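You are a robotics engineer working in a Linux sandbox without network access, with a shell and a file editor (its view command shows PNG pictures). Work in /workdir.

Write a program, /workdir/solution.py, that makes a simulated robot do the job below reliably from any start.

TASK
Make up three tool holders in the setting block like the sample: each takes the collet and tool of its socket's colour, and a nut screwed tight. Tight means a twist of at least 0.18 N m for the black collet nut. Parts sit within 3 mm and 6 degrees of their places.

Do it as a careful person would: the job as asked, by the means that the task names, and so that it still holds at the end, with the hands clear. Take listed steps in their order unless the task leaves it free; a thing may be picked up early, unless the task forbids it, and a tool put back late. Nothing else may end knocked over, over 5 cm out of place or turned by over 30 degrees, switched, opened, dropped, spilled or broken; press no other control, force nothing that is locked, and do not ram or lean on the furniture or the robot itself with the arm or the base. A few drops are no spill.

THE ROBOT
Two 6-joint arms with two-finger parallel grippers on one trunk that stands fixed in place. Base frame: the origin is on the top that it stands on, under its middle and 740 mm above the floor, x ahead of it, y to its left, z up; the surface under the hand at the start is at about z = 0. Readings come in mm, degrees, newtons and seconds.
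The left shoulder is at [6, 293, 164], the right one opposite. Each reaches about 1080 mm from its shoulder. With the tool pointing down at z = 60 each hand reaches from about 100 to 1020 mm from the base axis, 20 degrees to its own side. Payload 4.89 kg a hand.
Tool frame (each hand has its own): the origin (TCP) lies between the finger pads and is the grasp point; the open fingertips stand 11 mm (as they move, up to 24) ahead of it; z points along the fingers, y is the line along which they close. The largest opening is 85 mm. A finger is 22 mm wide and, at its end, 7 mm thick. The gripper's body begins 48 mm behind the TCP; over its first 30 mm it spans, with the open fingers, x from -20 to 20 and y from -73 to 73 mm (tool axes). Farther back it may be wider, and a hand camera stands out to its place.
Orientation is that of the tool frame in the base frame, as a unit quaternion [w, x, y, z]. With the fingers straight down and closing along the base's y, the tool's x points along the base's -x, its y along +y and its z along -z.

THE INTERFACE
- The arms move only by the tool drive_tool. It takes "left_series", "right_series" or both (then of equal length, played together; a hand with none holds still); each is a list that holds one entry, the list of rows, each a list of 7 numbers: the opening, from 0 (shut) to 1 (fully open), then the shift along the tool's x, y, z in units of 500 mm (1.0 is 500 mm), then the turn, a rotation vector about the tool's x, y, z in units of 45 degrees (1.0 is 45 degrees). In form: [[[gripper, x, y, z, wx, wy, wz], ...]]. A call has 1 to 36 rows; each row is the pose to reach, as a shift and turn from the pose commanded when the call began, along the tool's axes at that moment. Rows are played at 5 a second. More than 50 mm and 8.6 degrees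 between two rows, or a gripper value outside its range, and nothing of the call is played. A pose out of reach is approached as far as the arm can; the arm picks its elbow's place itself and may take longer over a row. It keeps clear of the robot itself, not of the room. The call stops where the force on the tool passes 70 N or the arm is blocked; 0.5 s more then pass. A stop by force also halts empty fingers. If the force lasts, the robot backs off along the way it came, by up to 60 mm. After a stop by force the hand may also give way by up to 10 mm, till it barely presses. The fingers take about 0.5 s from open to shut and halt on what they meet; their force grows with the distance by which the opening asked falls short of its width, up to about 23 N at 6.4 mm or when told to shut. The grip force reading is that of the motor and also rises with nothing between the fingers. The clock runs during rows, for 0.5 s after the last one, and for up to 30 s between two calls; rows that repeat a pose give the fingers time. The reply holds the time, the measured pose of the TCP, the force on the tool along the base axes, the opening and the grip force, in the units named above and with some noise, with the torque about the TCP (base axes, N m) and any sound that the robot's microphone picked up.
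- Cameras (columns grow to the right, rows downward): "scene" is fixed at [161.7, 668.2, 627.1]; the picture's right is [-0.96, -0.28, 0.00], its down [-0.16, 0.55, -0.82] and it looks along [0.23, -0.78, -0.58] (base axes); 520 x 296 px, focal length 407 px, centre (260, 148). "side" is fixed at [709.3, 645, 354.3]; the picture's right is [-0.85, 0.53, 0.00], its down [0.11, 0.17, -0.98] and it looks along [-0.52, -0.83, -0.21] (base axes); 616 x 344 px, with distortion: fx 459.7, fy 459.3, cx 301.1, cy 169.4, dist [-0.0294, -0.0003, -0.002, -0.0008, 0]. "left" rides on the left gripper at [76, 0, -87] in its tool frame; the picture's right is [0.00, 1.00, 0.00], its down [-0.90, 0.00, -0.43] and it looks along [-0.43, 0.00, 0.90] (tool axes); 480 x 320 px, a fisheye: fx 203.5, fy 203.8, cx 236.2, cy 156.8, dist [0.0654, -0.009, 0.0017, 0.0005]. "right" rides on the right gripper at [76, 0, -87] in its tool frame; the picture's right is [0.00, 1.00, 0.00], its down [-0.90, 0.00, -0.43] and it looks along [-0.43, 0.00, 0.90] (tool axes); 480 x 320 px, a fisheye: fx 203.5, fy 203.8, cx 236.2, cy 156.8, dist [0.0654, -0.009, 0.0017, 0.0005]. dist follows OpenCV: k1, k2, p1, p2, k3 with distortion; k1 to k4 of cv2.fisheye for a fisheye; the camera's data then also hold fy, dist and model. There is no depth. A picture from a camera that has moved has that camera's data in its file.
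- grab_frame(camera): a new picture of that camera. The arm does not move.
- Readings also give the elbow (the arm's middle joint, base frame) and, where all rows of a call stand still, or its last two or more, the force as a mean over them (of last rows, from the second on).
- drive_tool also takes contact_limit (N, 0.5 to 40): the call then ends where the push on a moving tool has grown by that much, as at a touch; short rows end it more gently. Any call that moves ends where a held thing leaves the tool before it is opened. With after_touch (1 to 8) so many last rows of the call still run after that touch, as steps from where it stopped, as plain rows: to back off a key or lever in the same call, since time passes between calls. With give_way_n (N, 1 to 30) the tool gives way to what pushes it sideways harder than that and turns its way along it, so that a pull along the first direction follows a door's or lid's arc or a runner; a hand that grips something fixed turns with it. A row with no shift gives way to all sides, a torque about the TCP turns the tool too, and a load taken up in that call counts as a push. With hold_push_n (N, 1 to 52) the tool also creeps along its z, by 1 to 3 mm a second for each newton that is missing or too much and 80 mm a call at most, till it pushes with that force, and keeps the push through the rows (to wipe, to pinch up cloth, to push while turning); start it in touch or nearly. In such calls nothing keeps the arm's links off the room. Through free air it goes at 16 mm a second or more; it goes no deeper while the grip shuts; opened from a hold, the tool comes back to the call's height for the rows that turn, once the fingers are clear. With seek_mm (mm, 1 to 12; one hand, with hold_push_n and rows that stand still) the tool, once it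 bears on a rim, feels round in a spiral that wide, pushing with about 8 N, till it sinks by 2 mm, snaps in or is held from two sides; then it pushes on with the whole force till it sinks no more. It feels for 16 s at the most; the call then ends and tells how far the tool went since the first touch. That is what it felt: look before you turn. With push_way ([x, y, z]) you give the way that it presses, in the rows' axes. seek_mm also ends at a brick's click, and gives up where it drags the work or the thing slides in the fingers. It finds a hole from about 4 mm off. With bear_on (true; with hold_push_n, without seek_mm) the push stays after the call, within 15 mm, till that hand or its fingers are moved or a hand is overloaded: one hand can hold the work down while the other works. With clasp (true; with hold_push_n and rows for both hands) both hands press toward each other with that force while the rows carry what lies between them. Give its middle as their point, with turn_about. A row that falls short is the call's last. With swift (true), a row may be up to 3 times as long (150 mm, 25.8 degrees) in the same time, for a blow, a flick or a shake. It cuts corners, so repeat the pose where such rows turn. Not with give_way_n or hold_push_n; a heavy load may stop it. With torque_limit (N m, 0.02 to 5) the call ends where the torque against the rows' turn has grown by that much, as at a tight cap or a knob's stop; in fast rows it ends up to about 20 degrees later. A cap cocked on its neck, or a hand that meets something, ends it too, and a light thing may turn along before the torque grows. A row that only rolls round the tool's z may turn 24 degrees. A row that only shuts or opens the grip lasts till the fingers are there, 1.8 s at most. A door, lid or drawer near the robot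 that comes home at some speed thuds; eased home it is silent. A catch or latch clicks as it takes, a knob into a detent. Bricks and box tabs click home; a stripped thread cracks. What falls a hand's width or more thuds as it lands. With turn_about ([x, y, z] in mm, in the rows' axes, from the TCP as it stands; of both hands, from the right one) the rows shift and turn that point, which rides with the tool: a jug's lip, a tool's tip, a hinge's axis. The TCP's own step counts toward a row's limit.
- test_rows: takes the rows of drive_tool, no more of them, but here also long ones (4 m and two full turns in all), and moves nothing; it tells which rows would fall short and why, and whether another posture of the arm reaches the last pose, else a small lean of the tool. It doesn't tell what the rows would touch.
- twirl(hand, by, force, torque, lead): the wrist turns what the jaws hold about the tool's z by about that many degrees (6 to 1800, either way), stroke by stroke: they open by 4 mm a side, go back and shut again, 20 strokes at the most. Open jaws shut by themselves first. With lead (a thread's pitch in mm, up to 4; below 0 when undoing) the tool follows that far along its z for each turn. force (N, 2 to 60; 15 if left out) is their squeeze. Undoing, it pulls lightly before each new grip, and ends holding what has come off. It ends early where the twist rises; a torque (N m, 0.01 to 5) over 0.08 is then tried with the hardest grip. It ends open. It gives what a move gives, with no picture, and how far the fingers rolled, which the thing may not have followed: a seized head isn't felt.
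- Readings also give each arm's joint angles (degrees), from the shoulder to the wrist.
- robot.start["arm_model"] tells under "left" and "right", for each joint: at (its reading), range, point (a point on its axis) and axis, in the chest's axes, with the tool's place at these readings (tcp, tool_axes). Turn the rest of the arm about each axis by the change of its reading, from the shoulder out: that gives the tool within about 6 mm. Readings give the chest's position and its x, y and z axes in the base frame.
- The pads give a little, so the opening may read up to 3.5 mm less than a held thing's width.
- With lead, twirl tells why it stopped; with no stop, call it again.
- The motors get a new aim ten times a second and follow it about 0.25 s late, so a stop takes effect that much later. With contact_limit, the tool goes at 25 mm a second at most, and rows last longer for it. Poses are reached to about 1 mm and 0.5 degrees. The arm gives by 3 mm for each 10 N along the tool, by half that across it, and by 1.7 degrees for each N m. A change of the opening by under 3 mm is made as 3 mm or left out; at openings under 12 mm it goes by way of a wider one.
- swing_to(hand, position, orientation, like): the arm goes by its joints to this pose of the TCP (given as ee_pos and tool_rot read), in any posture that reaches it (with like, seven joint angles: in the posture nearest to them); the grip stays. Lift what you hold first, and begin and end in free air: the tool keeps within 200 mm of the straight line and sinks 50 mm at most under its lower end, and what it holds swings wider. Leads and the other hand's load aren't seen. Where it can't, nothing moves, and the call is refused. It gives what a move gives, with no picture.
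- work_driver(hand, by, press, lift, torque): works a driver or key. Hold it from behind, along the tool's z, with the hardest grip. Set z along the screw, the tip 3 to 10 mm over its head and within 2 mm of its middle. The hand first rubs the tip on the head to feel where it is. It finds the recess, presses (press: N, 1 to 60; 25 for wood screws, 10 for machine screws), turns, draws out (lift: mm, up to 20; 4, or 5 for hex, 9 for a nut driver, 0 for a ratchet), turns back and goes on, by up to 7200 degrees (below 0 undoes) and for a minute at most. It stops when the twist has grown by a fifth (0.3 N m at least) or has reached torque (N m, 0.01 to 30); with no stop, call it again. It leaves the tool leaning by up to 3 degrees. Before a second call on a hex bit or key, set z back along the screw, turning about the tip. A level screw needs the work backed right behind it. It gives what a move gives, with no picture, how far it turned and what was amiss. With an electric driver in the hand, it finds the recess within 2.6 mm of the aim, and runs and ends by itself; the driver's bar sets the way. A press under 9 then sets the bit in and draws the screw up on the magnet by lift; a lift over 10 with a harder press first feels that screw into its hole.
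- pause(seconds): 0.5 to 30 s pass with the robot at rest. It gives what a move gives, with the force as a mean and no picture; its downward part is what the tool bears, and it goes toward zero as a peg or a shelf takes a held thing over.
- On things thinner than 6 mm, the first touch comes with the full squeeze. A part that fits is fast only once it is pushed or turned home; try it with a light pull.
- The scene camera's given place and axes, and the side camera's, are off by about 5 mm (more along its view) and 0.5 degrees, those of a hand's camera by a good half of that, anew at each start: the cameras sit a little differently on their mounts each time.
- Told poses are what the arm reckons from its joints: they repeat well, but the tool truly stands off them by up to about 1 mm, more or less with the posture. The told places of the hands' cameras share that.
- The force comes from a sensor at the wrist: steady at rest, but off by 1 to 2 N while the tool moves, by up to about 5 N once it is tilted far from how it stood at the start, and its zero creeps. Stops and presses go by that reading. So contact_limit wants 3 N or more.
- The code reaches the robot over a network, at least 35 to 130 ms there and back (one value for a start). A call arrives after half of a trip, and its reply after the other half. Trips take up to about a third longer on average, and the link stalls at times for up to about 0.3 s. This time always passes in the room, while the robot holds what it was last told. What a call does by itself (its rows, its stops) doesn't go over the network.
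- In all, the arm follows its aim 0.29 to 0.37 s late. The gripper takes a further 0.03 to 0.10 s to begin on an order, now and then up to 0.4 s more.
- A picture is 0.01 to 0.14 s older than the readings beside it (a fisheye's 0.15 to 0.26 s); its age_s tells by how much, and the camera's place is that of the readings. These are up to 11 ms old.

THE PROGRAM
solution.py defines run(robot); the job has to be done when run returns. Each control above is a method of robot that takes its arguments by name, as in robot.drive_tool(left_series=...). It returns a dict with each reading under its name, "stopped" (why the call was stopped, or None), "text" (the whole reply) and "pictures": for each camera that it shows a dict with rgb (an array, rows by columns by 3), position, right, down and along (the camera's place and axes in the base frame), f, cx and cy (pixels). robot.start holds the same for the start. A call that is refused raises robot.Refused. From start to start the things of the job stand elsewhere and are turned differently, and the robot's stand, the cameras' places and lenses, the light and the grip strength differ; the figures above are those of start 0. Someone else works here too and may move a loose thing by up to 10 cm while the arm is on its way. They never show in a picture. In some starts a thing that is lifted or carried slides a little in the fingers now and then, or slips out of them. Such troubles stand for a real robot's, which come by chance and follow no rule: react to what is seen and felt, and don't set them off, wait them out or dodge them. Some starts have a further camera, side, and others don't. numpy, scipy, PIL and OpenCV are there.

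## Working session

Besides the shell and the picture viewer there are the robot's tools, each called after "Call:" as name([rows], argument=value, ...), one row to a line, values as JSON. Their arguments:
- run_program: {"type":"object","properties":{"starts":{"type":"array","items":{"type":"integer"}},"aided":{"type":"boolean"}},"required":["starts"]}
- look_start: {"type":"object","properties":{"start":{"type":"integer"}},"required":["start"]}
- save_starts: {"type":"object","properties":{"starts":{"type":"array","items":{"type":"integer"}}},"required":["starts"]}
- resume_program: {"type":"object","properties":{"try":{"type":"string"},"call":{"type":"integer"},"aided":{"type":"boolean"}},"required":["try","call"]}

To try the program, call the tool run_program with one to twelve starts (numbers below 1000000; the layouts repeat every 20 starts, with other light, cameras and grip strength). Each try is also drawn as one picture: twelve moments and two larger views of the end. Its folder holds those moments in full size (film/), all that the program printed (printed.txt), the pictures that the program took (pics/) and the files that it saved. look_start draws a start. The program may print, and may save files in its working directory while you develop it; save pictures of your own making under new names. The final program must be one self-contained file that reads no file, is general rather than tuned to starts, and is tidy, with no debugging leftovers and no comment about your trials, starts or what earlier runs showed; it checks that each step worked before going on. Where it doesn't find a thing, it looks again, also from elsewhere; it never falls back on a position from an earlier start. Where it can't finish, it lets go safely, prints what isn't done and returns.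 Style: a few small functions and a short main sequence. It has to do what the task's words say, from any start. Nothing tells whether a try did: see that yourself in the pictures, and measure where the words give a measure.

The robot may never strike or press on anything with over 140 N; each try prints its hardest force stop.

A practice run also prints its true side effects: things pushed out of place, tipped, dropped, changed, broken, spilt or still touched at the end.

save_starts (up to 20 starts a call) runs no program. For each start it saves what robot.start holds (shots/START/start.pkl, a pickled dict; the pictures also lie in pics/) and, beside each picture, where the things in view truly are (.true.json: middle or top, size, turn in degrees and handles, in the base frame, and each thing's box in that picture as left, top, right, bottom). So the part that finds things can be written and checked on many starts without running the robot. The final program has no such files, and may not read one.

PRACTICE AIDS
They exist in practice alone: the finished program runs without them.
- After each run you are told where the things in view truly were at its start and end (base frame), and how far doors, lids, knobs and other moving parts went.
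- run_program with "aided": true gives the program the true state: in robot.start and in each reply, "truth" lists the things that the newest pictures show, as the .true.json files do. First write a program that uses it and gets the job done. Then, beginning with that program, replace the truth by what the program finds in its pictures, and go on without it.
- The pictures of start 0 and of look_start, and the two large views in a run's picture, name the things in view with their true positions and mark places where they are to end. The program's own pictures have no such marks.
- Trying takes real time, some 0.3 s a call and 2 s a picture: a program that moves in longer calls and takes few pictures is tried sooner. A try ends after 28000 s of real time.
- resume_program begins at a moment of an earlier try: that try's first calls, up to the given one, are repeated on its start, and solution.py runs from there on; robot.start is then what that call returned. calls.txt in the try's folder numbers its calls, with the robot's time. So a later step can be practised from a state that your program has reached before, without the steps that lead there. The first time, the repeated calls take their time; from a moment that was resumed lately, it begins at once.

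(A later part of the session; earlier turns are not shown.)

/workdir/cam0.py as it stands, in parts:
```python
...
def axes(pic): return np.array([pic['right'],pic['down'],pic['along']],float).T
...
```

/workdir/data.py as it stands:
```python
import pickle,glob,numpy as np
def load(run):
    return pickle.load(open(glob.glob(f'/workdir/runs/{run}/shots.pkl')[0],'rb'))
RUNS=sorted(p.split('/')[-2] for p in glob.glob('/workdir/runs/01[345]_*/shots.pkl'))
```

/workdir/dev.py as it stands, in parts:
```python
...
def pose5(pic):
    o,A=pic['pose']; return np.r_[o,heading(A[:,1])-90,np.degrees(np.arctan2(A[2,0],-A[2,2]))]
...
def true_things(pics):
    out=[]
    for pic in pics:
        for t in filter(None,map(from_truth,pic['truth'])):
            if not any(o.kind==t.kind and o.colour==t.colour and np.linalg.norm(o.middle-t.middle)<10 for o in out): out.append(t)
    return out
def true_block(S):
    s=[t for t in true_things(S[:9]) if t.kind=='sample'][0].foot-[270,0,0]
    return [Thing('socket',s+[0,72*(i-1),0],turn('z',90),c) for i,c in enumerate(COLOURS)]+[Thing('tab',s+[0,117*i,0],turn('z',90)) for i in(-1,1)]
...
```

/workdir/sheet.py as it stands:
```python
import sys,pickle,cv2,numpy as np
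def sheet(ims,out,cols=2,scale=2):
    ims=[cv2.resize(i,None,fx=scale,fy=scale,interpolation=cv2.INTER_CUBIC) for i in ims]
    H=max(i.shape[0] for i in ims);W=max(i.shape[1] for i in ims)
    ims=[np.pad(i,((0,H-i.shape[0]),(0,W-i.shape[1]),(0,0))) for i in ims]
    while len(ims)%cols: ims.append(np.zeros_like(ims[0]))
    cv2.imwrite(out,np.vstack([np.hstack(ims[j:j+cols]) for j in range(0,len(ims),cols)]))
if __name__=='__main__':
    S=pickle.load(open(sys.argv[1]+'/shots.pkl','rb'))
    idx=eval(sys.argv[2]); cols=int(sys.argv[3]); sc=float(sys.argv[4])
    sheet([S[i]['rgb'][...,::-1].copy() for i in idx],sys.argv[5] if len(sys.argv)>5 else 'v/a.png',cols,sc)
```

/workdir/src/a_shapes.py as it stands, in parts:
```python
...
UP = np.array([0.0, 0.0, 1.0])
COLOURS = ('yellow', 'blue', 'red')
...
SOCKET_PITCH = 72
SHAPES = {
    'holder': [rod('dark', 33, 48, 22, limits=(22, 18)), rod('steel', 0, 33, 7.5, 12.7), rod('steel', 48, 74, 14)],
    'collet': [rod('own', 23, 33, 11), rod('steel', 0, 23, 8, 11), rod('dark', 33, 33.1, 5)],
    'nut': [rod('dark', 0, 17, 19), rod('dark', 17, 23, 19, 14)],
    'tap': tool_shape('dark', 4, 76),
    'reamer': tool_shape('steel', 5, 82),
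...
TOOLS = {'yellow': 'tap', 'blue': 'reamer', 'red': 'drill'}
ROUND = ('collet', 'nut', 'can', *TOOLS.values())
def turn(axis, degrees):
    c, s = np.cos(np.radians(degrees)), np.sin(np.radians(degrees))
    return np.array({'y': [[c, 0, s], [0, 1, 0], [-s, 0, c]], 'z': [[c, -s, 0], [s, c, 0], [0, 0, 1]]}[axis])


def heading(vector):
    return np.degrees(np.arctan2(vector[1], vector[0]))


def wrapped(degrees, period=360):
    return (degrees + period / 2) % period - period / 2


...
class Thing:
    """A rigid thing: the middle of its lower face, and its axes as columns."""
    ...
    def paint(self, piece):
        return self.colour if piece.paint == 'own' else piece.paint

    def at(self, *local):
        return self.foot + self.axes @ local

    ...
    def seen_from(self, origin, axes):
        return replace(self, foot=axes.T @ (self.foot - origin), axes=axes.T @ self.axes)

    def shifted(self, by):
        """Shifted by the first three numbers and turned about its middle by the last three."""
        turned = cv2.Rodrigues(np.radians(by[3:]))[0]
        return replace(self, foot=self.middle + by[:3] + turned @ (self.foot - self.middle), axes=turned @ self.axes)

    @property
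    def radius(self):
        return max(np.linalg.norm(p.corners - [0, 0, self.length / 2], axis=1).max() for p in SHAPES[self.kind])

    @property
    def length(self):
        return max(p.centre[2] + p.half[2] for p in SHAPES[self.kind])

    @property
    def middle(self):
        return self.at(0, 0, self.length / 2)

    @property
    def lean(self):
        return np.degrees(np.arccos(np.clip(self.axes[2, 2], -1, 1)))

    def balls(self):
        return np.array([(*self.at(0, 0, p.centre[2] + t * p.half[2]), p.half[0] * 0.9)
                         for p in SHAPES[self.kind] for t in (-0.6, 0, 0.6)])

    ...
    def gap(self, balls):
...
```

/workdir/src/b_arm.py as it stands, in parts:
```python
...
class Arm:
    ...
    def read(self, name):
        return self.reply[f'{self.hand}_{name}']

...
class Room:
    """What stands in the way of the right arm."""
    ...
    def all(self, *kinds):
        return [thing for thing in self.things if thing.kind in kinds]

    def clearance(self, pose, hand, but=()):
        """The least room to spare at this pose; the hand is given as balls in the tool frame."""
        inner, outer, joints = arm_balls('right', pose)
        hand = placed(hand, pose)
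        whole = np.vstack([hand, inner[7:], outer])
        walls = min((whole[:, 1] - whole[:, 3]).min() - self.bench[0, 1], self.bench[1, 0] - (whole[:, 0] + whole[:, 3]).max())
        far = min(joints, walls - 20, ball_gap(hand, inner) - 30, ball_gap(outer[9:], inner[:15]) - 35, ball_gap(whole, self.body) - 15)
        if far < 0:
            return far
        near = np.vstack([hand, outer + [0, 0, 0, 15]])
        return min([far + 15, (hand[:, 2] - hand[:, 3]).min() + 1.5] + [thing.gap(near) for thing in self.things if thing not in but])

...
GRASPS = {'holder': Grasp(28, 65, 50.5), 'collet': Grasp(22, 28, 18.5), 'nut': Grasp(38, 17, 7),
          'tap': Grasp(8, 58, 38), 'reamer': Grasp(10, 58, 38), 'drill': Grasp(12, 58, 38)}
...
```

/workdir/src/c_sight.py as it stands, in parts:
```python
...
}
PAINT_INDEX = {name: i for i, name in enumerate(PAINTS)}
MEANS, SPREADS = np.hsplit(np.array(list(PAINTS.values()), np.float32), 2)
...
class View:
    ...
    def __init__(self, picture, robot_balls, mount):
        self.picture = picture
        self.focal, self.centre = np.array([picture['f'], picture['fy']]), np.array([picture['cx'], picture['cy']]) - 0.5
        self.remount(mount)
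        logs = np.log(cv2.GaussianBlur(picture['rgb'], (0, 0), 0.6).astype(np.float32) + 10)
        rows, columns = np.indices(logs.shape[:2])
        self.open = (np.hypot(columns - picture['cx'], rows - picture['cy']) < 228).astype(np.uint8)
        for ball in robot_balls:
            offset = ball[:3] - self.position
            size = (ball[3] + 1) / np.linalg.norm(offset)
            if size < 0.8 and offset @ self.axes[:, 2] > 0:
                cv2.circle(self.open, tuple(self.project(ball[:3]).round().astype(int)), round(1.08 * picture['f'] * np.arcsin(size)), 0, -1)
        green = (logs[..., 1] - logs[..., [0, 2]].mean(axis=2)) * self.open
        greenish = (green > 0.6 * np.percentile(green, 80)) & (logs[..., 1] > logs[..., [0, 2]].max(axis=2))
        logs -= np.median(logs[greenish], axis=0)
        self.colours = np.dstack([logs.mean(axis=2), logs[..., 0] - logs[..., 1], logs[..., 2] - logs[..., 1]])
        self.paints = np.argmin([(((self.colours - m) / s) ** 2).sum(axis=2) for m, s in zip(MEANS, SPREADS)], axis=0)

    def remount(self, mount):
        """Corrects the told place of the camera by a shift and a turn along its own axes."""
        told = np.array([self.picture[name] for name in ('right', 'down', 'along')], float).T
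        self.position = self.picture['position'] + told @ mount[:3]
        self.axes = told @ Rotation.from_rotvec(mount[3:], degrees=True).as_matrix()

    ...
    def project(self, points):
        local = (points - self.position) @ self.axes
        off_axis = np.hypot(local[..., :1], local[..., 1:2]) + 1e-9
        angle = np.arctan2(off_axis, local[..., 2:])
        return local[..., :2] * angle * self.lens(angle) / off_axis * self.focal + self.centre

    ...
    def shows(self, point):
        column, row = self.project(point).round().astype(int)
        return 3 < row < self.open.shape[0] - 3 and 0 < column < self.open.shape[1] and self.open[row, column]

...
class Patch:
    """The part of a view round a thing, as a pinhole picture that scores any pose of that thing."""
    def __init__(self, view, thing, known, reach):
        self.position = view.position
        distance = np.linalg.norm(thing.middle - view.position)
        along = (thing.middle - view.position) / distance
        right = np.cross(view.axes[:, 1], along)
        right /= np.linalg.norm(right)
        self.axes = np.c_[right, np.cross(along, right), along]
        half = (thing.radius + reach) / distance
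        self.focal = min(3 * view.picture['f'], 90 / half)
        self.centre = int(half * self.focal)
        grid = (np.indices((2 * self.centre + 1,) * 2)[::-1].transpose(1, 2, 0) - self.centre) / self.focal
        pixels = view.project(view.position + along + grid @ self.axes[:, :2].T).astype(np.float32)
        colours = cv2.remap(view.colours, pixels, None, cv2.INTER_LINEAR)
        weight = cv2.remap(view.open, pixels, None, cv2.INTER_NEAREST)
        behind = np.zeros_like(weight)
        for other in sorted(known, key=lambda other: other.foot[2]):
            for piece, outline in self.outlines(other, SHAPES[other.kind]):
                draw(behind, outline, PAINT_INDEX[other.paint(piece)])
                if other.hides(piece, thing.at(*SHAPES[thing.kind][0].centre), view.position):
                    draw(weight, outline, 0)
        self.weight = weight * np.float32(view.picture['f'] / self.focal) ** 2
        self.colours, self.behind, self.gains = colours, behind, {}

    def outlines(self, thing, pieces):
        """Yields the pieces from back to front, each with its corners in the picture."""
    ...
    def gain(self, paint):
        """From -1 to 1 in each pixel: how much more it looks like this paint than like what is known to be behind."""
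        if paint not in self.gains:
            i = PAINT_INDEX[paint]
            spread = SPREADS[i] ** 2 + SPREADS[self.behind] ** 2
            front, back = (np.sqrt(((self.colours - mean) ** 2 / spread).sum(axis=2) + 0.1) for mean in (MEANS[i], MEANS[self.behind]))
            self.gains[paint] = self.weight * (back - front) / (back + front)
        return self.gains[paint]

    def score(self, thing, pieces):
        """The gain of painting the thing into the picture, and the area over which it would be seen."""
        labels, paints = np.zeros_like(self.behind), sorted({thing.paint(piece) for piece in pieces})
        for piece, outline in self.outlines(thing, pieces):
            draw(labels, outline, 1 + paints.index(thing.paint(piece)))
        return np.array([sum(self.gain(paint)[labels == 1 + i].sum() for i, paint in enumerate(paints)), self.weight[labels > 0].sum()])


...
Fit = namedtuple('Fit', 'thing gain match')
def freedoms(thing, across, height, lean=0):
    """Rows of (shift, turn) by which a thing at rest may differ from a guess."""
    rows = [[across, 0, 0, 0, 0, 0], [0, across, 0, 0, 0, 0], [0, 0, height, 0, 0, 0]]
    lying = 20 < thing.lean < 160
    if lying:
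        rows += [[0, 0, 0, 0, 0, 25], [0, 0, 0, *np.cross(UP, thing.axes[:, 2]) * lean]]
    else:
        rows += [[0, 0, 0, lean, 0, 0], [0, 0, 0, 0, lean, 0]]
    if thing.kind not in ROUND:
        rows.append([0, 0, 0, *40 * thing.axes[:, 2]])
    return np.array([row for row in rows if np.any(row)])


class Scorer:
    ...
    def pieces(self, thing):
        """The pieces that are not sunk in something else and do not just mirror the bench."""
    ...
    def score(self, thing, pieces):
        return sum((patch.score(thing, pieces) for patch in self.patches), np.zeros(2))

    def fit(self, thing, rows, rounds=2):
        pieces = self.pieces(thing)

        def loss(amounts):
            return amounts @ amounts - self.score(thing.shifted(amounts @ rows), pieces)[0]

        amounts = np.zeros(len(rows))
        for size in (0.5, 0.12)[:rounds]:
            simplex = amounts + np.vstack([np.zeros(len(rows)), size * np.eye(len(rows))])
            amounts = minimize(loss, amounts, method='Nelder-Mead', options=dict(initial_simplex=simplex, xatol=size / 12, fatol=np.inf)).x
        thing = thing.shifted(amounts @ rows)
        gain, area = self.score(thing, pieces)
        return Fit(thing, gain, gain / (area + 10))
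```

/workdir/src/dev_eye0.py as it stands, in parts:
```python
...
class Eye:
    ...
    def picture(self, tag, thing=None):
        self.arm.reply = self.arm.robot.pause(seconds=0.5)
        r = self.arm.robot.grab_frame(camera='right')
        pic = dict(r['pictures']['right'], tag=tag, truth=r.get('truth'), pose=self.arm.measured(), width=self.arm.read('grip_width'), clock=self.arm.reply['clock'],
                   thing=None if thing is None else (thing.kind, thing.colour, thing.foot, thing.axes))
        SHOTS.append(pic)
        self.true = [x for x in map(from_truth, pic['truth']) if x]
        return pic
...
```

```bash
cd /workdir; sed -i "s/np.array(\[picture\['cx'\], picture\['cy'\]\]) - 0.5/np.array([picture['cx'], picture['cy']])/" src/c_sight.py
cat > src/d_find.py <<'E'


# ---------------------------------------------------------------- finding things

LYING = {'holder': 68, 'collet': 83, 'nut': 90, 'tap': 90, 'reamer': 90, 'drill': 90}
FAIR_MATCH = 0.2


def rests(kind, colour):
    """The ways in which a thing can rest on level ground: a list of standing ones and a list of lying ones."""
    standing = [turn('z', yaw) for yaw in range(0, 1 if kind in ROUND else 180, 15)]
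    lying = [turn('z', yaw) @ turn('y', LYING[kind]) for yaw in range(0, 360, 15) if kind in LYING]
    corners = np.vstack([piece.corners for piece in SHAPES[kind]])
    return [[Thing(kind, -(corners @ axes[2]).min() * UP, axes, colour) for axes in group] for group in (standing, lying) if group]


def nearest_views(views, point, count=4):
    return sorted((view for view in views if view.shows(point)), key=lambda view: np.linalg.norm(view.position - point))[:count]


def guesses(views, room, kind, colour, ground):
    """Yields the thing in its likeliest turn at each unexplained patch of its paint."""
    for group in rests(kind, colour):
        tried = []
        for view in views:
            for pixel in view.blobs(group[0].paint(SHAPES[kind][0]), room.things)[:10]:
                point = view.point(pixel, ground + group[0].mark[2])
                if room.on_bench(point) and view.shows(point) and all(np.linalg.norm(point - p) > 4 for p in tried):
                    tried.append(point)
                    things = [replace(rest, foot=rest.foot + point - rest.mark) for rest in group]
                    scorer = Scorer(nearest_views(views, point), things[0], room.things, 30)
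                    yield max(map(scorer.rate, things), key=lambda fit: fit.gain)


def sightings(views, room, kind, colour, ground):
    """The most promising guesses, each fitted to the views."""
    fits = []
    for guess in sorted(guesses(views, room, kind, colour, ground), key=lambda fit: -fit.gain)[:25]:
        thing = guess.thing
        if guess.match > -0.1 and not any(fit.thing.lying == thing.lying and fit.match > FAIR_MATCH and np.linalg.norm(fit.thing.mark - thing.mark) < 15 for fit in fits):
            fits.append(Scorer(nearest_views(views, thing.mark), thing, room.things).fit(thing, freedoms(thing, 8, 3), rounds=1))
    return [fit for fit in fits if fit.match > FAIR_MATCH]


def discover(views, room, wanted, ground=0):
    """Adds to the room as many as it can find of the wanted kinds and colours, best seen first."""
    fits = [fit for name in set(wanted) for fit in sightings(views, room, *name, ground)]
    for thing, *_ in sorted(fits, key=lambda fit: -fit.gain * (0.8 if fit.thing.lying else 1)):
        if (thing.kind, thing.colour) in wanted and all(thing.gap(other.balls()) > -6 for other in room.things):
            wanted.remove((thing.kind, thing.colour))
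            room.things.append(thing)


def bench_bounds(views):
    """The least and greatest x and y of the green top."""
    points = []
    for view in views:
        green = cv2.erode((view.paints == PAINT_INDEX['bench']) * view.open, np.ones((3, 3)))
        _, labels, stats, _ = cv2.connectedComponentsWithStats(green)
        rows, columns = np.nonzero(labels == 1 + np.argmax(stats[1:, cv2.CC_STAT_AREA]))
        points.append(view.point(np.c_[columns, rows], 0)[:, :2])
    return np.percentile(np.vstack(points), [0.02, 99.98], axis=0)


def calibrate(views, sockets):
    """Finds how the camera sits on the hand and where the sockets are, from the keys as all views show them."""
    ends = max(itertools.combinations(sockets, 2), key=lambda pair: np.linalg.norm(pair[0].foot - pair[1].foot))
    along, middle = ends[1].foot - ends[0].foot, (ends[0].foot + ends[1].foot) / 2
    sockets = sorted(sockets, key=lambda socket: socket.foot @ along)

    def apply(x):
        for view in views:
            view.remount(x[:6])
        for i, socket in enumerate(sockets):
            socket.axes = turn('z', heading(along) + x[8])
            socket.foot = np.r_[middle[:2] + x[6:8], 0] + (i - 1) * SOCKET_PITCH * socket.axes[:, 0]

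    def misses(x):
        apply(x)
        return np.r_[np.ravel([view.project(socket.at(*key)) - pixel for view, socket, key, pixel in keys]) / 0.2, x[:3] / 3, x[3:6] / 0.3]

    x, keys = np.zeros(9), []
    apply(x)
    for view, socket in itertools.product(views, sockets):
        blobs = view.blobs(socket.colour, [])[:10]
        for key in (piece.centre for piece in SHAPES['socket'][:2]):
            if all(view.shows(socket.at(*key + [side, 0, 0])) for side in (-16, 0, 16)):
                keys += [(view, socket, key, pixel) for pixel in blobs if np.linalg.norm(pixel - view.project(socket.at(*key))) < 7]
    for loss in ('soft_l1', 'cauchy'):
        x = least_squares(misses, x, loss=loss).x
    apply(x)
    return x[:6]
E
python - <<'E'
s=open('/workdir/src/a_shapes.py').read()
s=s.replace('''    def balls(self):''','''    @property
    def lying(self):
        return 20 < self.lean < 160

    @property
    def mark(self):
        return self.at(*SHAPES[self.kind][0].centre)

    def balls(self):''')
open('/workdir/src/a_shapes.py','w').write(s)
s=open('/workdir/src/b_arm.py').read()
s=s.replace('''    def clearance(self, pose, hand, but=()):''','''    def on_bench(self, point):
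        return np.all(self.bench[0] < point[:2]) and np.all(point[:2] < self.bench[1])

    def clearance(self, pose, hand, but=()):''')
open('/workdir/src/b_arm.py','w').write(s)
s=open('/workdir/src/c_sight.py').read()
s=s.replace("thing.at(*SHAPES[thing.kind][0].centre)","thing.mark")
s=s.replace('''    lying = 20 < thing.lean < 160
    if lying:''','''    if thing.lying:''')
s=s.replace('''    def fit(self, thing, rows, rounds=2):''','''    def rate(self, thing):
        gain, area = self.score(thing, self.pieces(thing))
        return Fit(thing, gain, gain / (area + 10))

    def fit(self, thing, rows, rounds=2):''')
s=s.replace('''        thing = thing.shifted(amounts @ rows)
        gain, area = self.score(thing, pieces)
        return Fit(thing, gain, gain / (area + 10))''','''        return self.rate(thing.shifted(amounts @ rows))''')
open('/workdir/src/c_sight.py','w').write(s)
E
cat > q5.py <<'E'
exec(open('dev.py').read())
PARTS=[('holder',None),('nut',None)]*3+[(k,c) for c in COLOURS for k in('collet',TOOLS[c])]
def survey(S,verbose=False):
    V=[view(p) for p in S[:9]]; room=Room()
    room.bench=bench_bounds(V)
    w=[('socket',c) for c in COLOURS]; discover(V,room,w)
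    mount=calibrate(V,room.all('socket'))
    so=sorted(room.things,key=lambda s:s.foot[1])
    room.things+=[Thing('tab',so[1].at(117*i,0,0),so[1].axes) for i in(-1,1)]
    w+=[(k,None) for k in('rack','stand','sample','can')]; discover(V,room,w)
    w2=list(PARTS); discover(V,room,w2)
    return V,room,mount,w+w2
if __name__=='__main__':
  for ri in eval(sys.argv[1]):
    S=load(RUNS[ri]); t0=time.time()
    V,room,mount,w=survey(S)
    T=true_things(S[:9])+true_block(S); s=[t for t in T if t.kind=='sample'][0].foot
    pickle.dump((mount,[(t.kind,t.foot,t.axes,t.colour) for t in room.things],room.bench),open(f'/tmp/sv{ri}.pkl','wb'))
    print(RUNS[ri],'%.0fs'%(time.time()-t0),'bench',(room.bench-s[:2]).round().ravel(),'missing',w)
    out=[]
    for t in room.things:
        if t.kind=='tab' or t.kind=='socket': continue
        n=min([o for o in T if (o.kind,o.colour)==(t.kind,t.colour)] or T,key=lambda o:np.linalg.norm(t.middle-o.middle))
        f=Scorer(nearest_views(V,t.mark),t,[o for o in room.things if o is not t]).rate(t)
        out.append('%s%s %.1f%s m%.2f'%(t.kind[:3],'L'*int(t.lying),np.linalg.norm((n.middle-t.middle)[:2]),'' if t.kind in ROUND else '/%.0f'%wrapped(heading(t.axes[:,0])-heading(n.axes[:,0]),180),f.match))
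    print('    ',' | '.join(out))
E
(python q5.py 'range(0,17,2)' > /tmp/o1 &  python q5.py 'range(1,17,2)' > /tmp/o2; wait); cat /tmp/o1 /tmp/o2
```

```text
013_start5 42s bench [-614. -645.  257.  650.] missing [('tap', 'yellow'), ('drill', 'red')]
     sta 1.0/0 m0.75 | rac 1.9/0 m0.71 | sam 3.3/-5 m0.40 | can 1.9 m0.38 | hol 1.3/-3 m0.51 | nut 5.1 m0.32 | hol 2.0/-40 m0.35 | nut 0.7 m0.31 | hol 1.9/-40 m0.31 | col 1.1 m0.44 | col 1.4 m0.40 | nut 3.3 m0.23 | col 1.2 m0.43 | rea 682.0 m0.22
014_start102 32s bench [-612. -642.  257.  649.] missing [('nut', None), ('tap', 'yellow'), ('drill', 'red')]
     rac 1.3/0 m0.69 | sta 0.4/-1 m0.69 | sam 3.3/-7 m0.42 | can 3.9 m0.40 | hol 1.8/4 m0.48 | hol 1.4/2 m0.38 | nut 2.4 m0.32 | nut 1.6 m0.32 | hol 1.3/10 m0.31 | col 0.6 m0.46 | col 0.6 m0.42 | col 1.1 m0.34 | rea 990.9 m0.22
014_start104 37s bench [-606. -639.  255.  647.] missing [('tap', 'yellow'), ('drill', 'red')]
     sta 0.8/-1 m0.64 | rac 2.2/0 m0.49 | sam 0.4/80 m0.37 | can 2.2 m0.37 | hol 1.7/3 m0.41 | nut 2.4 m0.35 | hol 0.8/-40 m0.44 | nut 3.5 m0.27 | nut 1.4 m0.27 | hol 729.7/78 m0.48 | col 1.1 m0.26 | col 0.5 m0.31 | col 1.4 m0.35 | rea 480.8 m0.39
015_start126 35s bench [-608. -642.  245.  636.] missing [('tap', 'yellow'), ('drill', 'red')]
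     sta 2.2/-0 m0.69 | rac 2.1/0 m0.68 | sam 2.3/1 m0.39 | can 3.0 m0.35 | hol 2.6/12 m0.41 | hol 4.2/40 m0.35 | nut 2.9 m0.28 | nut 2.7 m0.30 | hol 3.2/-19 m0.31 | nutL 2.5 m0.36 | col 1.8 m0.44 | col 1.8 m0.40 | col 1.8 m0.32 | reaL 558.4 m0.24
015_start129 47s bench [-614. -645.  256.  650.] missing [('nut', None), ('tap', 'yellow'), ('drill', 'red')]
     sta 1.4/-0 m0.69 | rac 0.5/0 m0.68 | sam 4.6/-7 m0.41 | can 1.0 m0.36 | hol 1.3/-3 m0.43 | hol 3.6/-27 m0.46 | hol 3.0/-88 m0.37 | nut 2.2 m0.31 | nut 1.9 m0.28 | col 0.9 m0.43 | col 1.1 m0.33 | rea 494.9 m0.44 | col 0.9 m0.42
015_start131 35s bench [-616. -648.  260.  649.] missing [('collet', 'yellow'), ('tap', 'yellow'), ('drill', 'red')]
     rac 2.5/0 m0.69 | sta 1.7/-1 m0.70 | sam 6.1/-4 m0.42 | can 2.8 m0.36 | hol 2.7/8 m0.51 | hol 3.9/19 m0.42 | nut 2.3 m0.32 | nut 5.6 m0.31 | hol 2.2/3 m0.36 | nut 5.2 m0.30 | col 1.4 m0.42 | col 1.7 m0.32 | rea 970.6 m0.25
015_start133 41s bench [-616. -648.  255.  641.] missing [('tap', 'yellow'), ('drill', 'red')]
     rac 0.7/0 m0.67 | sta 0.7/-0 m0.69 | sam 4.0/81 m0.37 | can 0.7 m0.36 | hol 2.4/0 m0.49 | hol 1.9/-7 m0.40 | hol 0.7/-3 m0.40 | nut 2.5 m0.35 | nut 1.8 m0.26 | col 1.6 m0.39 | nut 0.1 m0.22 | col 1.7 m0.32 | col 1.7 m0.23 | reaL 598.5 m0.30
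015_start135 44s bench [-616. -642.  248.  647.] missing [('tap', 'yellow'), ('drill', 'red')]
     sta 1.2/-0 m0.72 | rac 0.9/0 m0.66 | sam 3.8/-10 m0.42 | can 2.9 m0.32 | hol 3.9/2 m0.40 | hol 1.0/-11 m0.39 | hol 2.6/6 m0.28 | nut 1.9 m0.32 | col 1.3 m0.40 | nut 1.4 m0.26 | col 0.8 m0.45 | rea 390.9 m0.45 | col 0.7 m0.39 | nutL 1.7 m0.25
015_start138 37s bench [-615. -647.  254.  644.] missing [('tap', 'yellow'), ('drill', 'red')]
     rac 1.0/0 m0.69 | sta 1.8/0 m0.72 | sam 2.6/-9 m0.40 | can 5.9 m0.33 | hol 3.1/66 m0.46 | nut 2.3 m0.29 | nut 1.4 m0.28 | hol 2.7/-5 m0.34 | col 1.3 m0.43 | hol 410.5/9 m0.29 | col 1.6 m0.43 | nutL 2.4 m0.28 | col 1.0 m0.32 | rea 999.3 m0.38
014_start101 36s bench [-618. -650.  251.  640.] missing [('nut', None), ('tap', 'yellow'), ('drill', 'red')]
     sta 1.0/0 m0.71 | rac 2.3/0 m0.64 | sam 0.8/-8 m0.44 | can 291.1 m0.34 | hol 0.3/-3 m0.41 | hol 1.1/-10 m0.42 | nut 0.7 m0.34 | hol 1.3/88 m0.38 | nut 0.8 m0.30 | col 1.3 m0.36 | rea 530.0 m0.57 | col 0.8 m0.30 | col 1.2 m0.37
014_start103 34s bench [-615. -642.  249.  649.] missing [('tap', 'yellow'), ('drill', 'red')]
     rac 1.5/0 m0.69 | sta 0.9/0 m0.69 | sam 2.0/-8 m0.38 | can 4.1 m0.35 | hol 1.1/-5 m0.41 | hol 0.6/-2 m0.42 | nut 5.7 m0.31 | hol 1.7/76 m0.25 | nut 1.1 m0.24 | col 1.4 m0.43 | col 1.1 m0.34 | col 1.1 m0.44 | nutL 1.4 m0.31 | reaL 577.4 m0.28
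015_start121 35s bench [-609. -648.  252.  626.] missing [('nut', None), ('tap', 'yellow'), ('drill', 'red')]
     sta 1.8/0 m0.68 | rac 1.4/0 m0.67 | sam 2.1/82 m0.42 | can 289.2 m0.37 | hol 3.7/5 m0.42 | hol 3.1/-20 m0.45 | nut 1.7 m0.32 | hol 709.7/-34 m0.46 | nut 1.8 m0.29 | col 0.7 m0.35 | rea 535.2 m0.53 | col 1.5 m0.29 | col 0.9 m0.31
015_start127 37s bench [-615. -643.  253.  650.] missing [('tap', 'yellow'), ('drill', 'red')]
     sta 1.9/-1 m0.67 | rac 2.0/0 m0.64 | sam 1.1/-8 m0.37 | can 4.2 m0.36 | hol 1.1/6 m0.46 | nut 1.6 m0.26 | nut 2.3 m0.25 | hol 2.3/-59 m0.29 | hol 406.0/-23 m0.28 | col 1.9 m0.32 | nutL 3.2 m0.29 | col 1.8 m0.38 | col 2.0 m0.40 | reaL 592.3 m0.26
015_start130 40s bench [-610. -644.  258.  647.] missing [('tap', 'yellow'), ('drill', 'red')]
     rac 3.1/0 m0.69 | sta 2.5/0 m0.66 | sam 5.0/85 m0.37 | can 4.3 m0.39 | hol 4.8/-19 m0.46 | nut 3.5 m0.30 | nut 0.8 m0.28 | hol 4.0/4 m0.24 | hol 2.1/-32 m0.34 | col 2.5 m0.44 | nut 4.6 m0.22 | col 3.2 m0.38 | col 3.0 m0.34 | rea 791.5 m0.21
015_start132 34s bench [-616. -643.  246.  645.] missing [('tap', 'yellow'), ('drill', 'red')]
     rac 1.1/-0 m0.70 | sta 1.2/0 m0.69 | sam 3.2/-9 m0.38 | can 4.2 m0.36 | hol 0.8/-1 m0.36 | hol 2.2/-30 m0.38 | nut 2.8 m0.29 | nut 2.1 m0.26 | nut 0.8 m0.24 | col 1.2 m0.42 | hol 405.1/-38 m0.34 | col 1.7 m0.43 | col 1.6 m0.35 | rea 1003.4 m0.22
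015_start134 48s bench [-615. -646.  251.  647.] missing [('tap', 'yellow'), ('drill', 'red')]
     sta 1.1/-0 m0.70 | rac 0.8/-0 m0.67 | sam 3.1/81 m0.42 | can 0.7 m0.35 | nut 2.0 m0.32 | hol 3.0/83 m0.31 | nut 1.4 m0.29 | hol 0.8/61 m0.26 | nut 1.0 m0.27 | hol 0.3/-39 m0.34 | col 1.1 m0.47 | col 1.0 m0.30 | col 1.0 m0.30 | rea 484.0 m0.43
015_start137 42s bench [-613. -641.  250.  647.] missing [('tap', 'yellow'), ('drill', 'red')]
     sta 2.4/0 m0.72 | rac 1.4/0 m0.62 | sam 0.5/81 m0.40 | can 3.5 m0.38 | hol 1.6/3 m0.45 | nut 4.1 m0.28 | nut 2.4 m0.29 | hol 1.8/23 m0.30 | nut 0.9 m0.31 | col 1.9 m0.43 | hol 420.6/59 m0.29 | col 1.6 m0.38 | col 2.1 m0.24 | reaL 527.6 m0.31
```

```bash
cd /workdir; cat >> dev.py <<'E'
def surveyed(ri):
    mount,th,bench=pickle.load(open(f'/tmp/sv{ri}.pkl','rb')); room=Room(); room.bench=bench; room.things=[Thing(*t) for t in th]
    return mount,room
def gainpic(p,thing,paint,size=200):
    g=p.gain(paint)/max(p.weight.max(),1e-6)
    im=np.dstack([np.clip(-g,0,1),np.zeros_like(g),np.clip(g,0,1)])*255+np.clip(1-abs(g),0,1)[...,None]*[0,60,0]
    im=cv2.resize(im.astype(np.uint8),(size,size),interpolation=cv2.INTER_LINEAR); k=size/g.shape[0]
    for piece,o in p.outlines(thing,SHAPES[thing.kind]): cv2.polylines(im,[cv2.convexHull((((o+.5)*k-.5)*16).astype(np.int32))],True,(255,255,255),1,cv2.LINE_AA,4)
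    return im
def rgbpic(v,p,thing,size=200,lines=False):
    grid=(np.indices((size,size))[::-1].transpose(1,2,0)+.5)*(2*p.centre+1)/size-.5-p.centre
    px=v.project(v.position+p.axes[:,2]+grid/p.focal@p.axes[:,:2].T).astype(np.float32)
    im=cv2.remap(v.picture['rgb'][...,::-1].copy(),px,None,cv2.INTER_CUBIC); k=size/(2*p.centre+1)
    im=(255*(im/255.)**0.7).astype(np.uint8)
    if lines:
        for piece,o in p.outlines(thing,SHAPES[thing.kind]): cv2.polylines(im,[cv2.convexHull((((o+.5)*k-.5)*16).astype(np.int32))],True,(255,0,255),1,cv2.LINE_AA,4)
    return im
E
cat > q6.py <<'E'
exec(open('dev.py').read())
ims=[]
for ri,kind in ((3,'nut'),(7,'nut'),(3,'holder'),(6,'holder')):
    S=load(RUNS[ri]); mount,room=surveyed(ri)
    i=[i for i,p in enumerate(S) if p['tag']=='gripped' and p['thing'][0]==kind][0]
    t=Thing(S[i-1]['thing'][0],*S[i-1]['thing'][2:],S[i-1]['thing'][1])
    V=nearest_views([view(p,mount) for p in S[:9]],t.mark,2)+[view(p,mount) for p in S[i-2:i]]
    known=[o for o in room.things if np.linalg.norm(o.middle-t.middle)>15]
    for v in V:
        p=Patch(v,t,known,12); ims+=[rgbpic(v,p,t,230),gainpic(p,t,'dark',230)]
sheet(ims,'v/a.png',8,1)
E
python q6.py
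```

```text
(no output)
```

View /workdir/v/a.png

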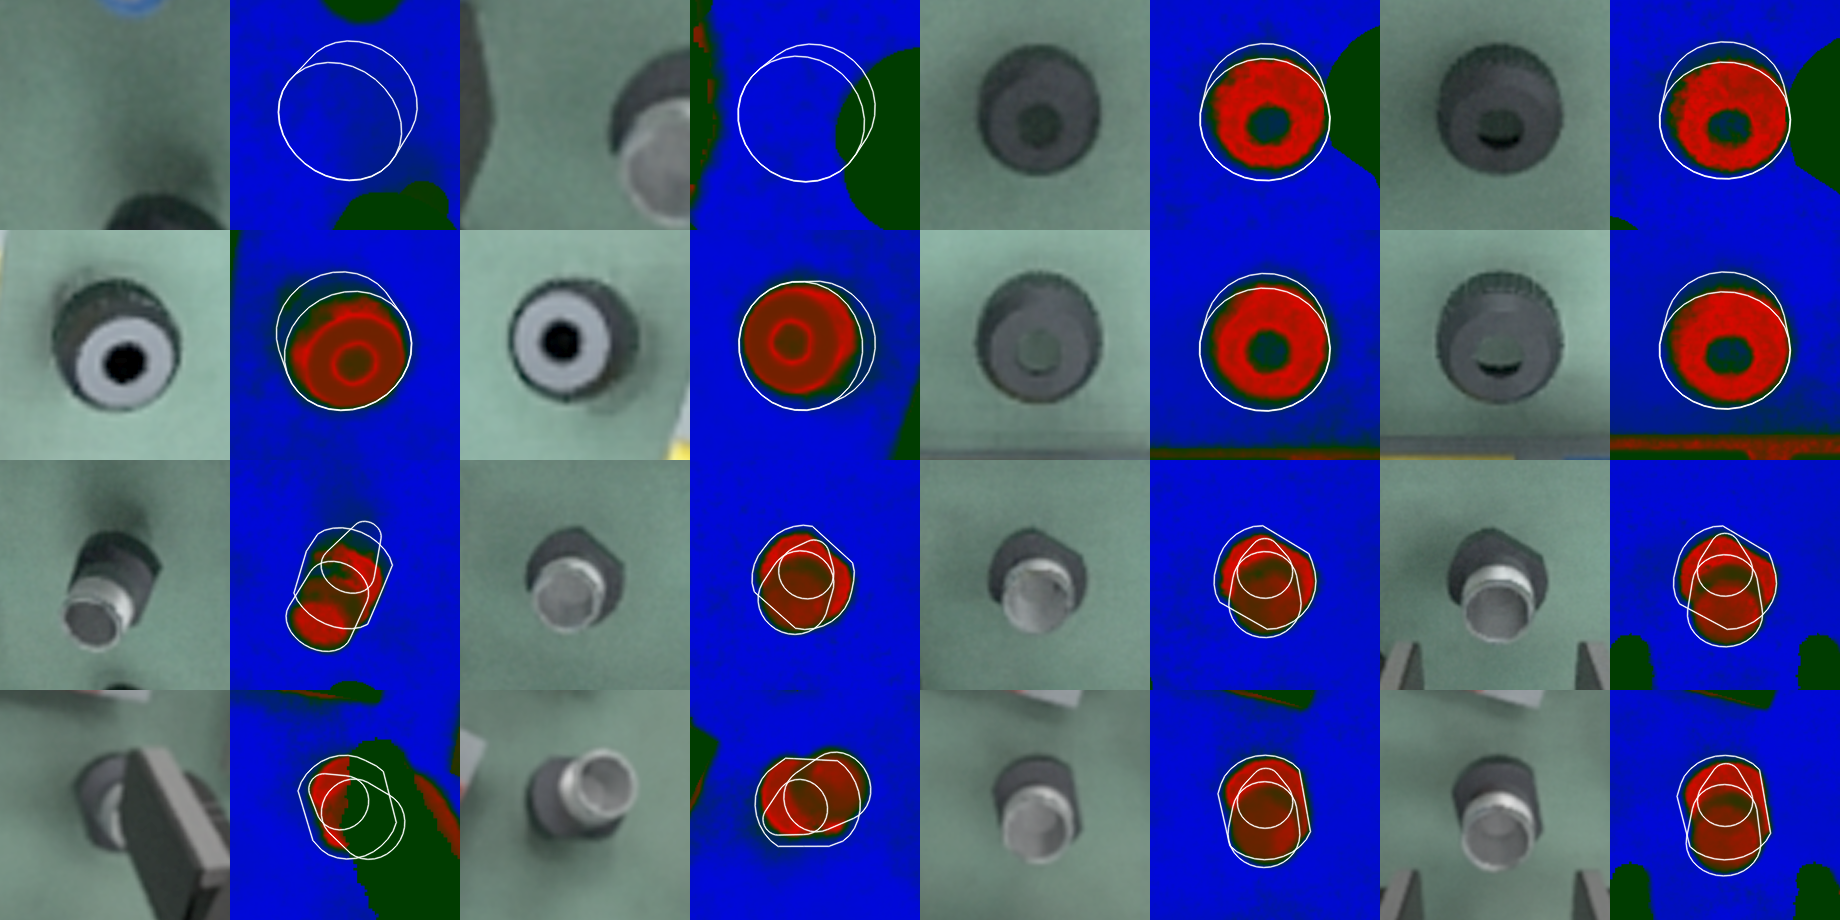

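```bash
cd /workdir; python - <<'E'
s=open('/workdir/src/c_sight.py').read()
s=s.replace('''            self.gains[paint] = self.weight * (back - front) / (back + front)
''','''            brighter = np.clip((MEANS[i, 0] - MEANS[self.behind, 0]) / 0.7, -1, 1)
            self.gains[paint] = self.weight * ((back - front) / (back + front) + LAM * brighter * self.relief)
''')
s=s.replace('''        self.colours, self.behind, self.gains = colours, behind, {}
''','''        self.colours, self.behind, self.gains = colours, behind, {}
        self.relief = cv2.remap(view.relief, pixels, None, cv2.INTER_CUBIC)
''')
s=s.replace('''        self.paints = np.argmin(''','''        self.relief = -cv2.Laplacian(cv2.GaussianBlur(np.exp(GAM * self.colours[..., 0]) / GAM, (0, 0), SIG), -1)
        self.paints = np.argmin(''')
s=s.replace("PAINT_INDEX = ","LAM, SIG, GAM = 10, 0.8, 0.5\nPAINT_INDEX = ")
open('/workdir/src/c_sight.py','w').write(s)
E
cat > q7.py <<'E'
exec(open('dev.py').read())
rng=np.random.default_rng(0)
def cases(ri):
    S=load(RUNS[ri]); mount,room=surveyed(ri)
    off=np.mean([s.foot for s in room.all('socket')],axis=0)-true_block(S)[1].foot
    for i,p in enumerate(S):
        if p['tag']=='gripped' and S[i-1]['tag']=='near' and S[i-2]['tag']=='hover':
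            kind,colour=p['thing'][:2]
            T=[t for t in true_things(S[i-1:i])]
            t=min([t for t in T if (t.kind,t.colour)==(kind,colour)],key=lambda t:np.linalg.norm(t.foot-p['thing'][2]))
            if t.lean>3 or np.linalg.norm(S[i-1]['thing'][2]-t.foot)>3: continue
            known=[replace(o,foot=o.foot+off) for o in T if o is not t and o.kind in GRASPS]+room.all('socket','tab','rack','stand','sample')
            t.foot=t.foot+off
            if kind in('nut','collet','holder') and t.foot[2]<1: t.foot[2]=0
            yield S,i,mount,room,t,known
if __name__=='__main__':
  exec(sys.argv[2]) if len(sys.argv)>2 else 0
  R={}
  for ri in eval(sys.argv[1]):
    for S,i,mount,room,t,known in cases(ri):
        V=[view(p,mount) for p in S[i-2:i]]
        g=t.shifted(np.r_[rng.normal(0,2,2),0,0,0,rng.uniform(-25,25)])
        f=Scorer(V,g,known,12).fit(g,freedoms(g,6,0))
        e=(f.thing.foot-t.foot)@turn('z',pose5(S[i])[3])
        R.setdefault(t.kind,[]).append([e[0],e[1],wrapped(heading(f.thing.axes[:,0])-heading(t.axes[:,0]),180)*(t.kind=='holder'),f.match])
  for k,r in R.items():
    r=np.array(r); print('%-7s'%k,len(r),'mean',r.mean(0).round(2),'sd',r.std(0).round(2),'max',abs(r).max(0)[:3].round(1),'minmatch %.2f'%r[:,3].min())
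E
(python q7.py 'range(0,17,2)' 'LAM=0' > /tmp/o1 &  python q7.py 'range(0,17,2)' 'LAM=10' > /tmp/o2; wait); cat /tmp/o1; echo; cat /tmp/o2
```

```text
holder  27 mean [1.27 0.07 0.58 0.49] sd [0.81 0.35 6.98 0.05] max [ 3.6  0.9 20.6] minmatch 0.34
collet  27 mean [0.02 0.02 0.   0.44] sd [0.28 0.32 0.   0.05] max [0.5 0.7 0. ] minmatch 0.35
tap     9 mean [-1.25 -0.08  0.    0.08] sd [0.51 0.55 0.   0.05] max [2. 1. 0.] minmatch -0.01
nut     26 mean [0.29 0.09 0.   0.33] sd [0.9  0.5  0.   0.04] max [2.6 1.  0. ] minmatch 0.27
reamer  8 mean [-0.47 -0.01  0.    0.02] sd [1.04 0.91 0.   0.1 ] max [2.4 1.9 0. ] minmatch -0.21
drill   9 mean [-1.94  0.1   0.    0.11] sd [0.46 0.52 0.   0.04] max [2.7 1.2 0. ] minmatch 0.04

holder  27 mean [1.57 0.01 1.82 0.62] sd [0.57 0.32 4.   0.05] max [ 2.8  0.9 11.7] minmatch 0.48
collet  27 mean [-0.25  0.05  0.    0.6 ] sd [0.41 0.28 0.   0.07] max [1.3 0.6 0. ] minmatch 0.48
tap     9 mean [-1.57 -0.02  0.    0.71] sd [0.43 0.53 0.   0.09] max [2.1 1.  0. ] minmatch 0.58
nut     26 mean [0.33 0.05 0.   0.47] sd [0.54 0.43 0.   0.04] max [1.8 1.  0. ] minmatch 0.41
reamer  8 mean [-0.67  0.09  0.    0.14] sd [1.17 0.52 0.   0.08] max [2.3 1.3 0. ] minmatch 0.00
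drill   9 mean [-1.97  0.22  0.    0.3 ] sd [0.6  0.58 0.   0.04] max [3.1 1.2 0. ] minmatch 0.22
```

```bash
cd /workdir; cat > q8.py <<'E'
import sys; __name__='x'
exec(open('q7.py').read())
ims=[]
for ri in eval(sys.argv[1]):
  seen=set()
  for S,i,mount,room,t,known in cases(ri):
    if t.kind in sys.argv[2].split(',') and t.kind not in seen:
        seen.add(t.kind)
        for j in (i-1,i):
            v=view(S[j],mount); p=Patch(v,t,known,-8); ims+=[rgbpic(v,p,t,460),rgbpic(v,p,t,460,True)]
sheet(ims,'v/a.png',4,1)
E
python q8.py '[7]' holder,tap,reamer,drill
```

```text
(no output)
```

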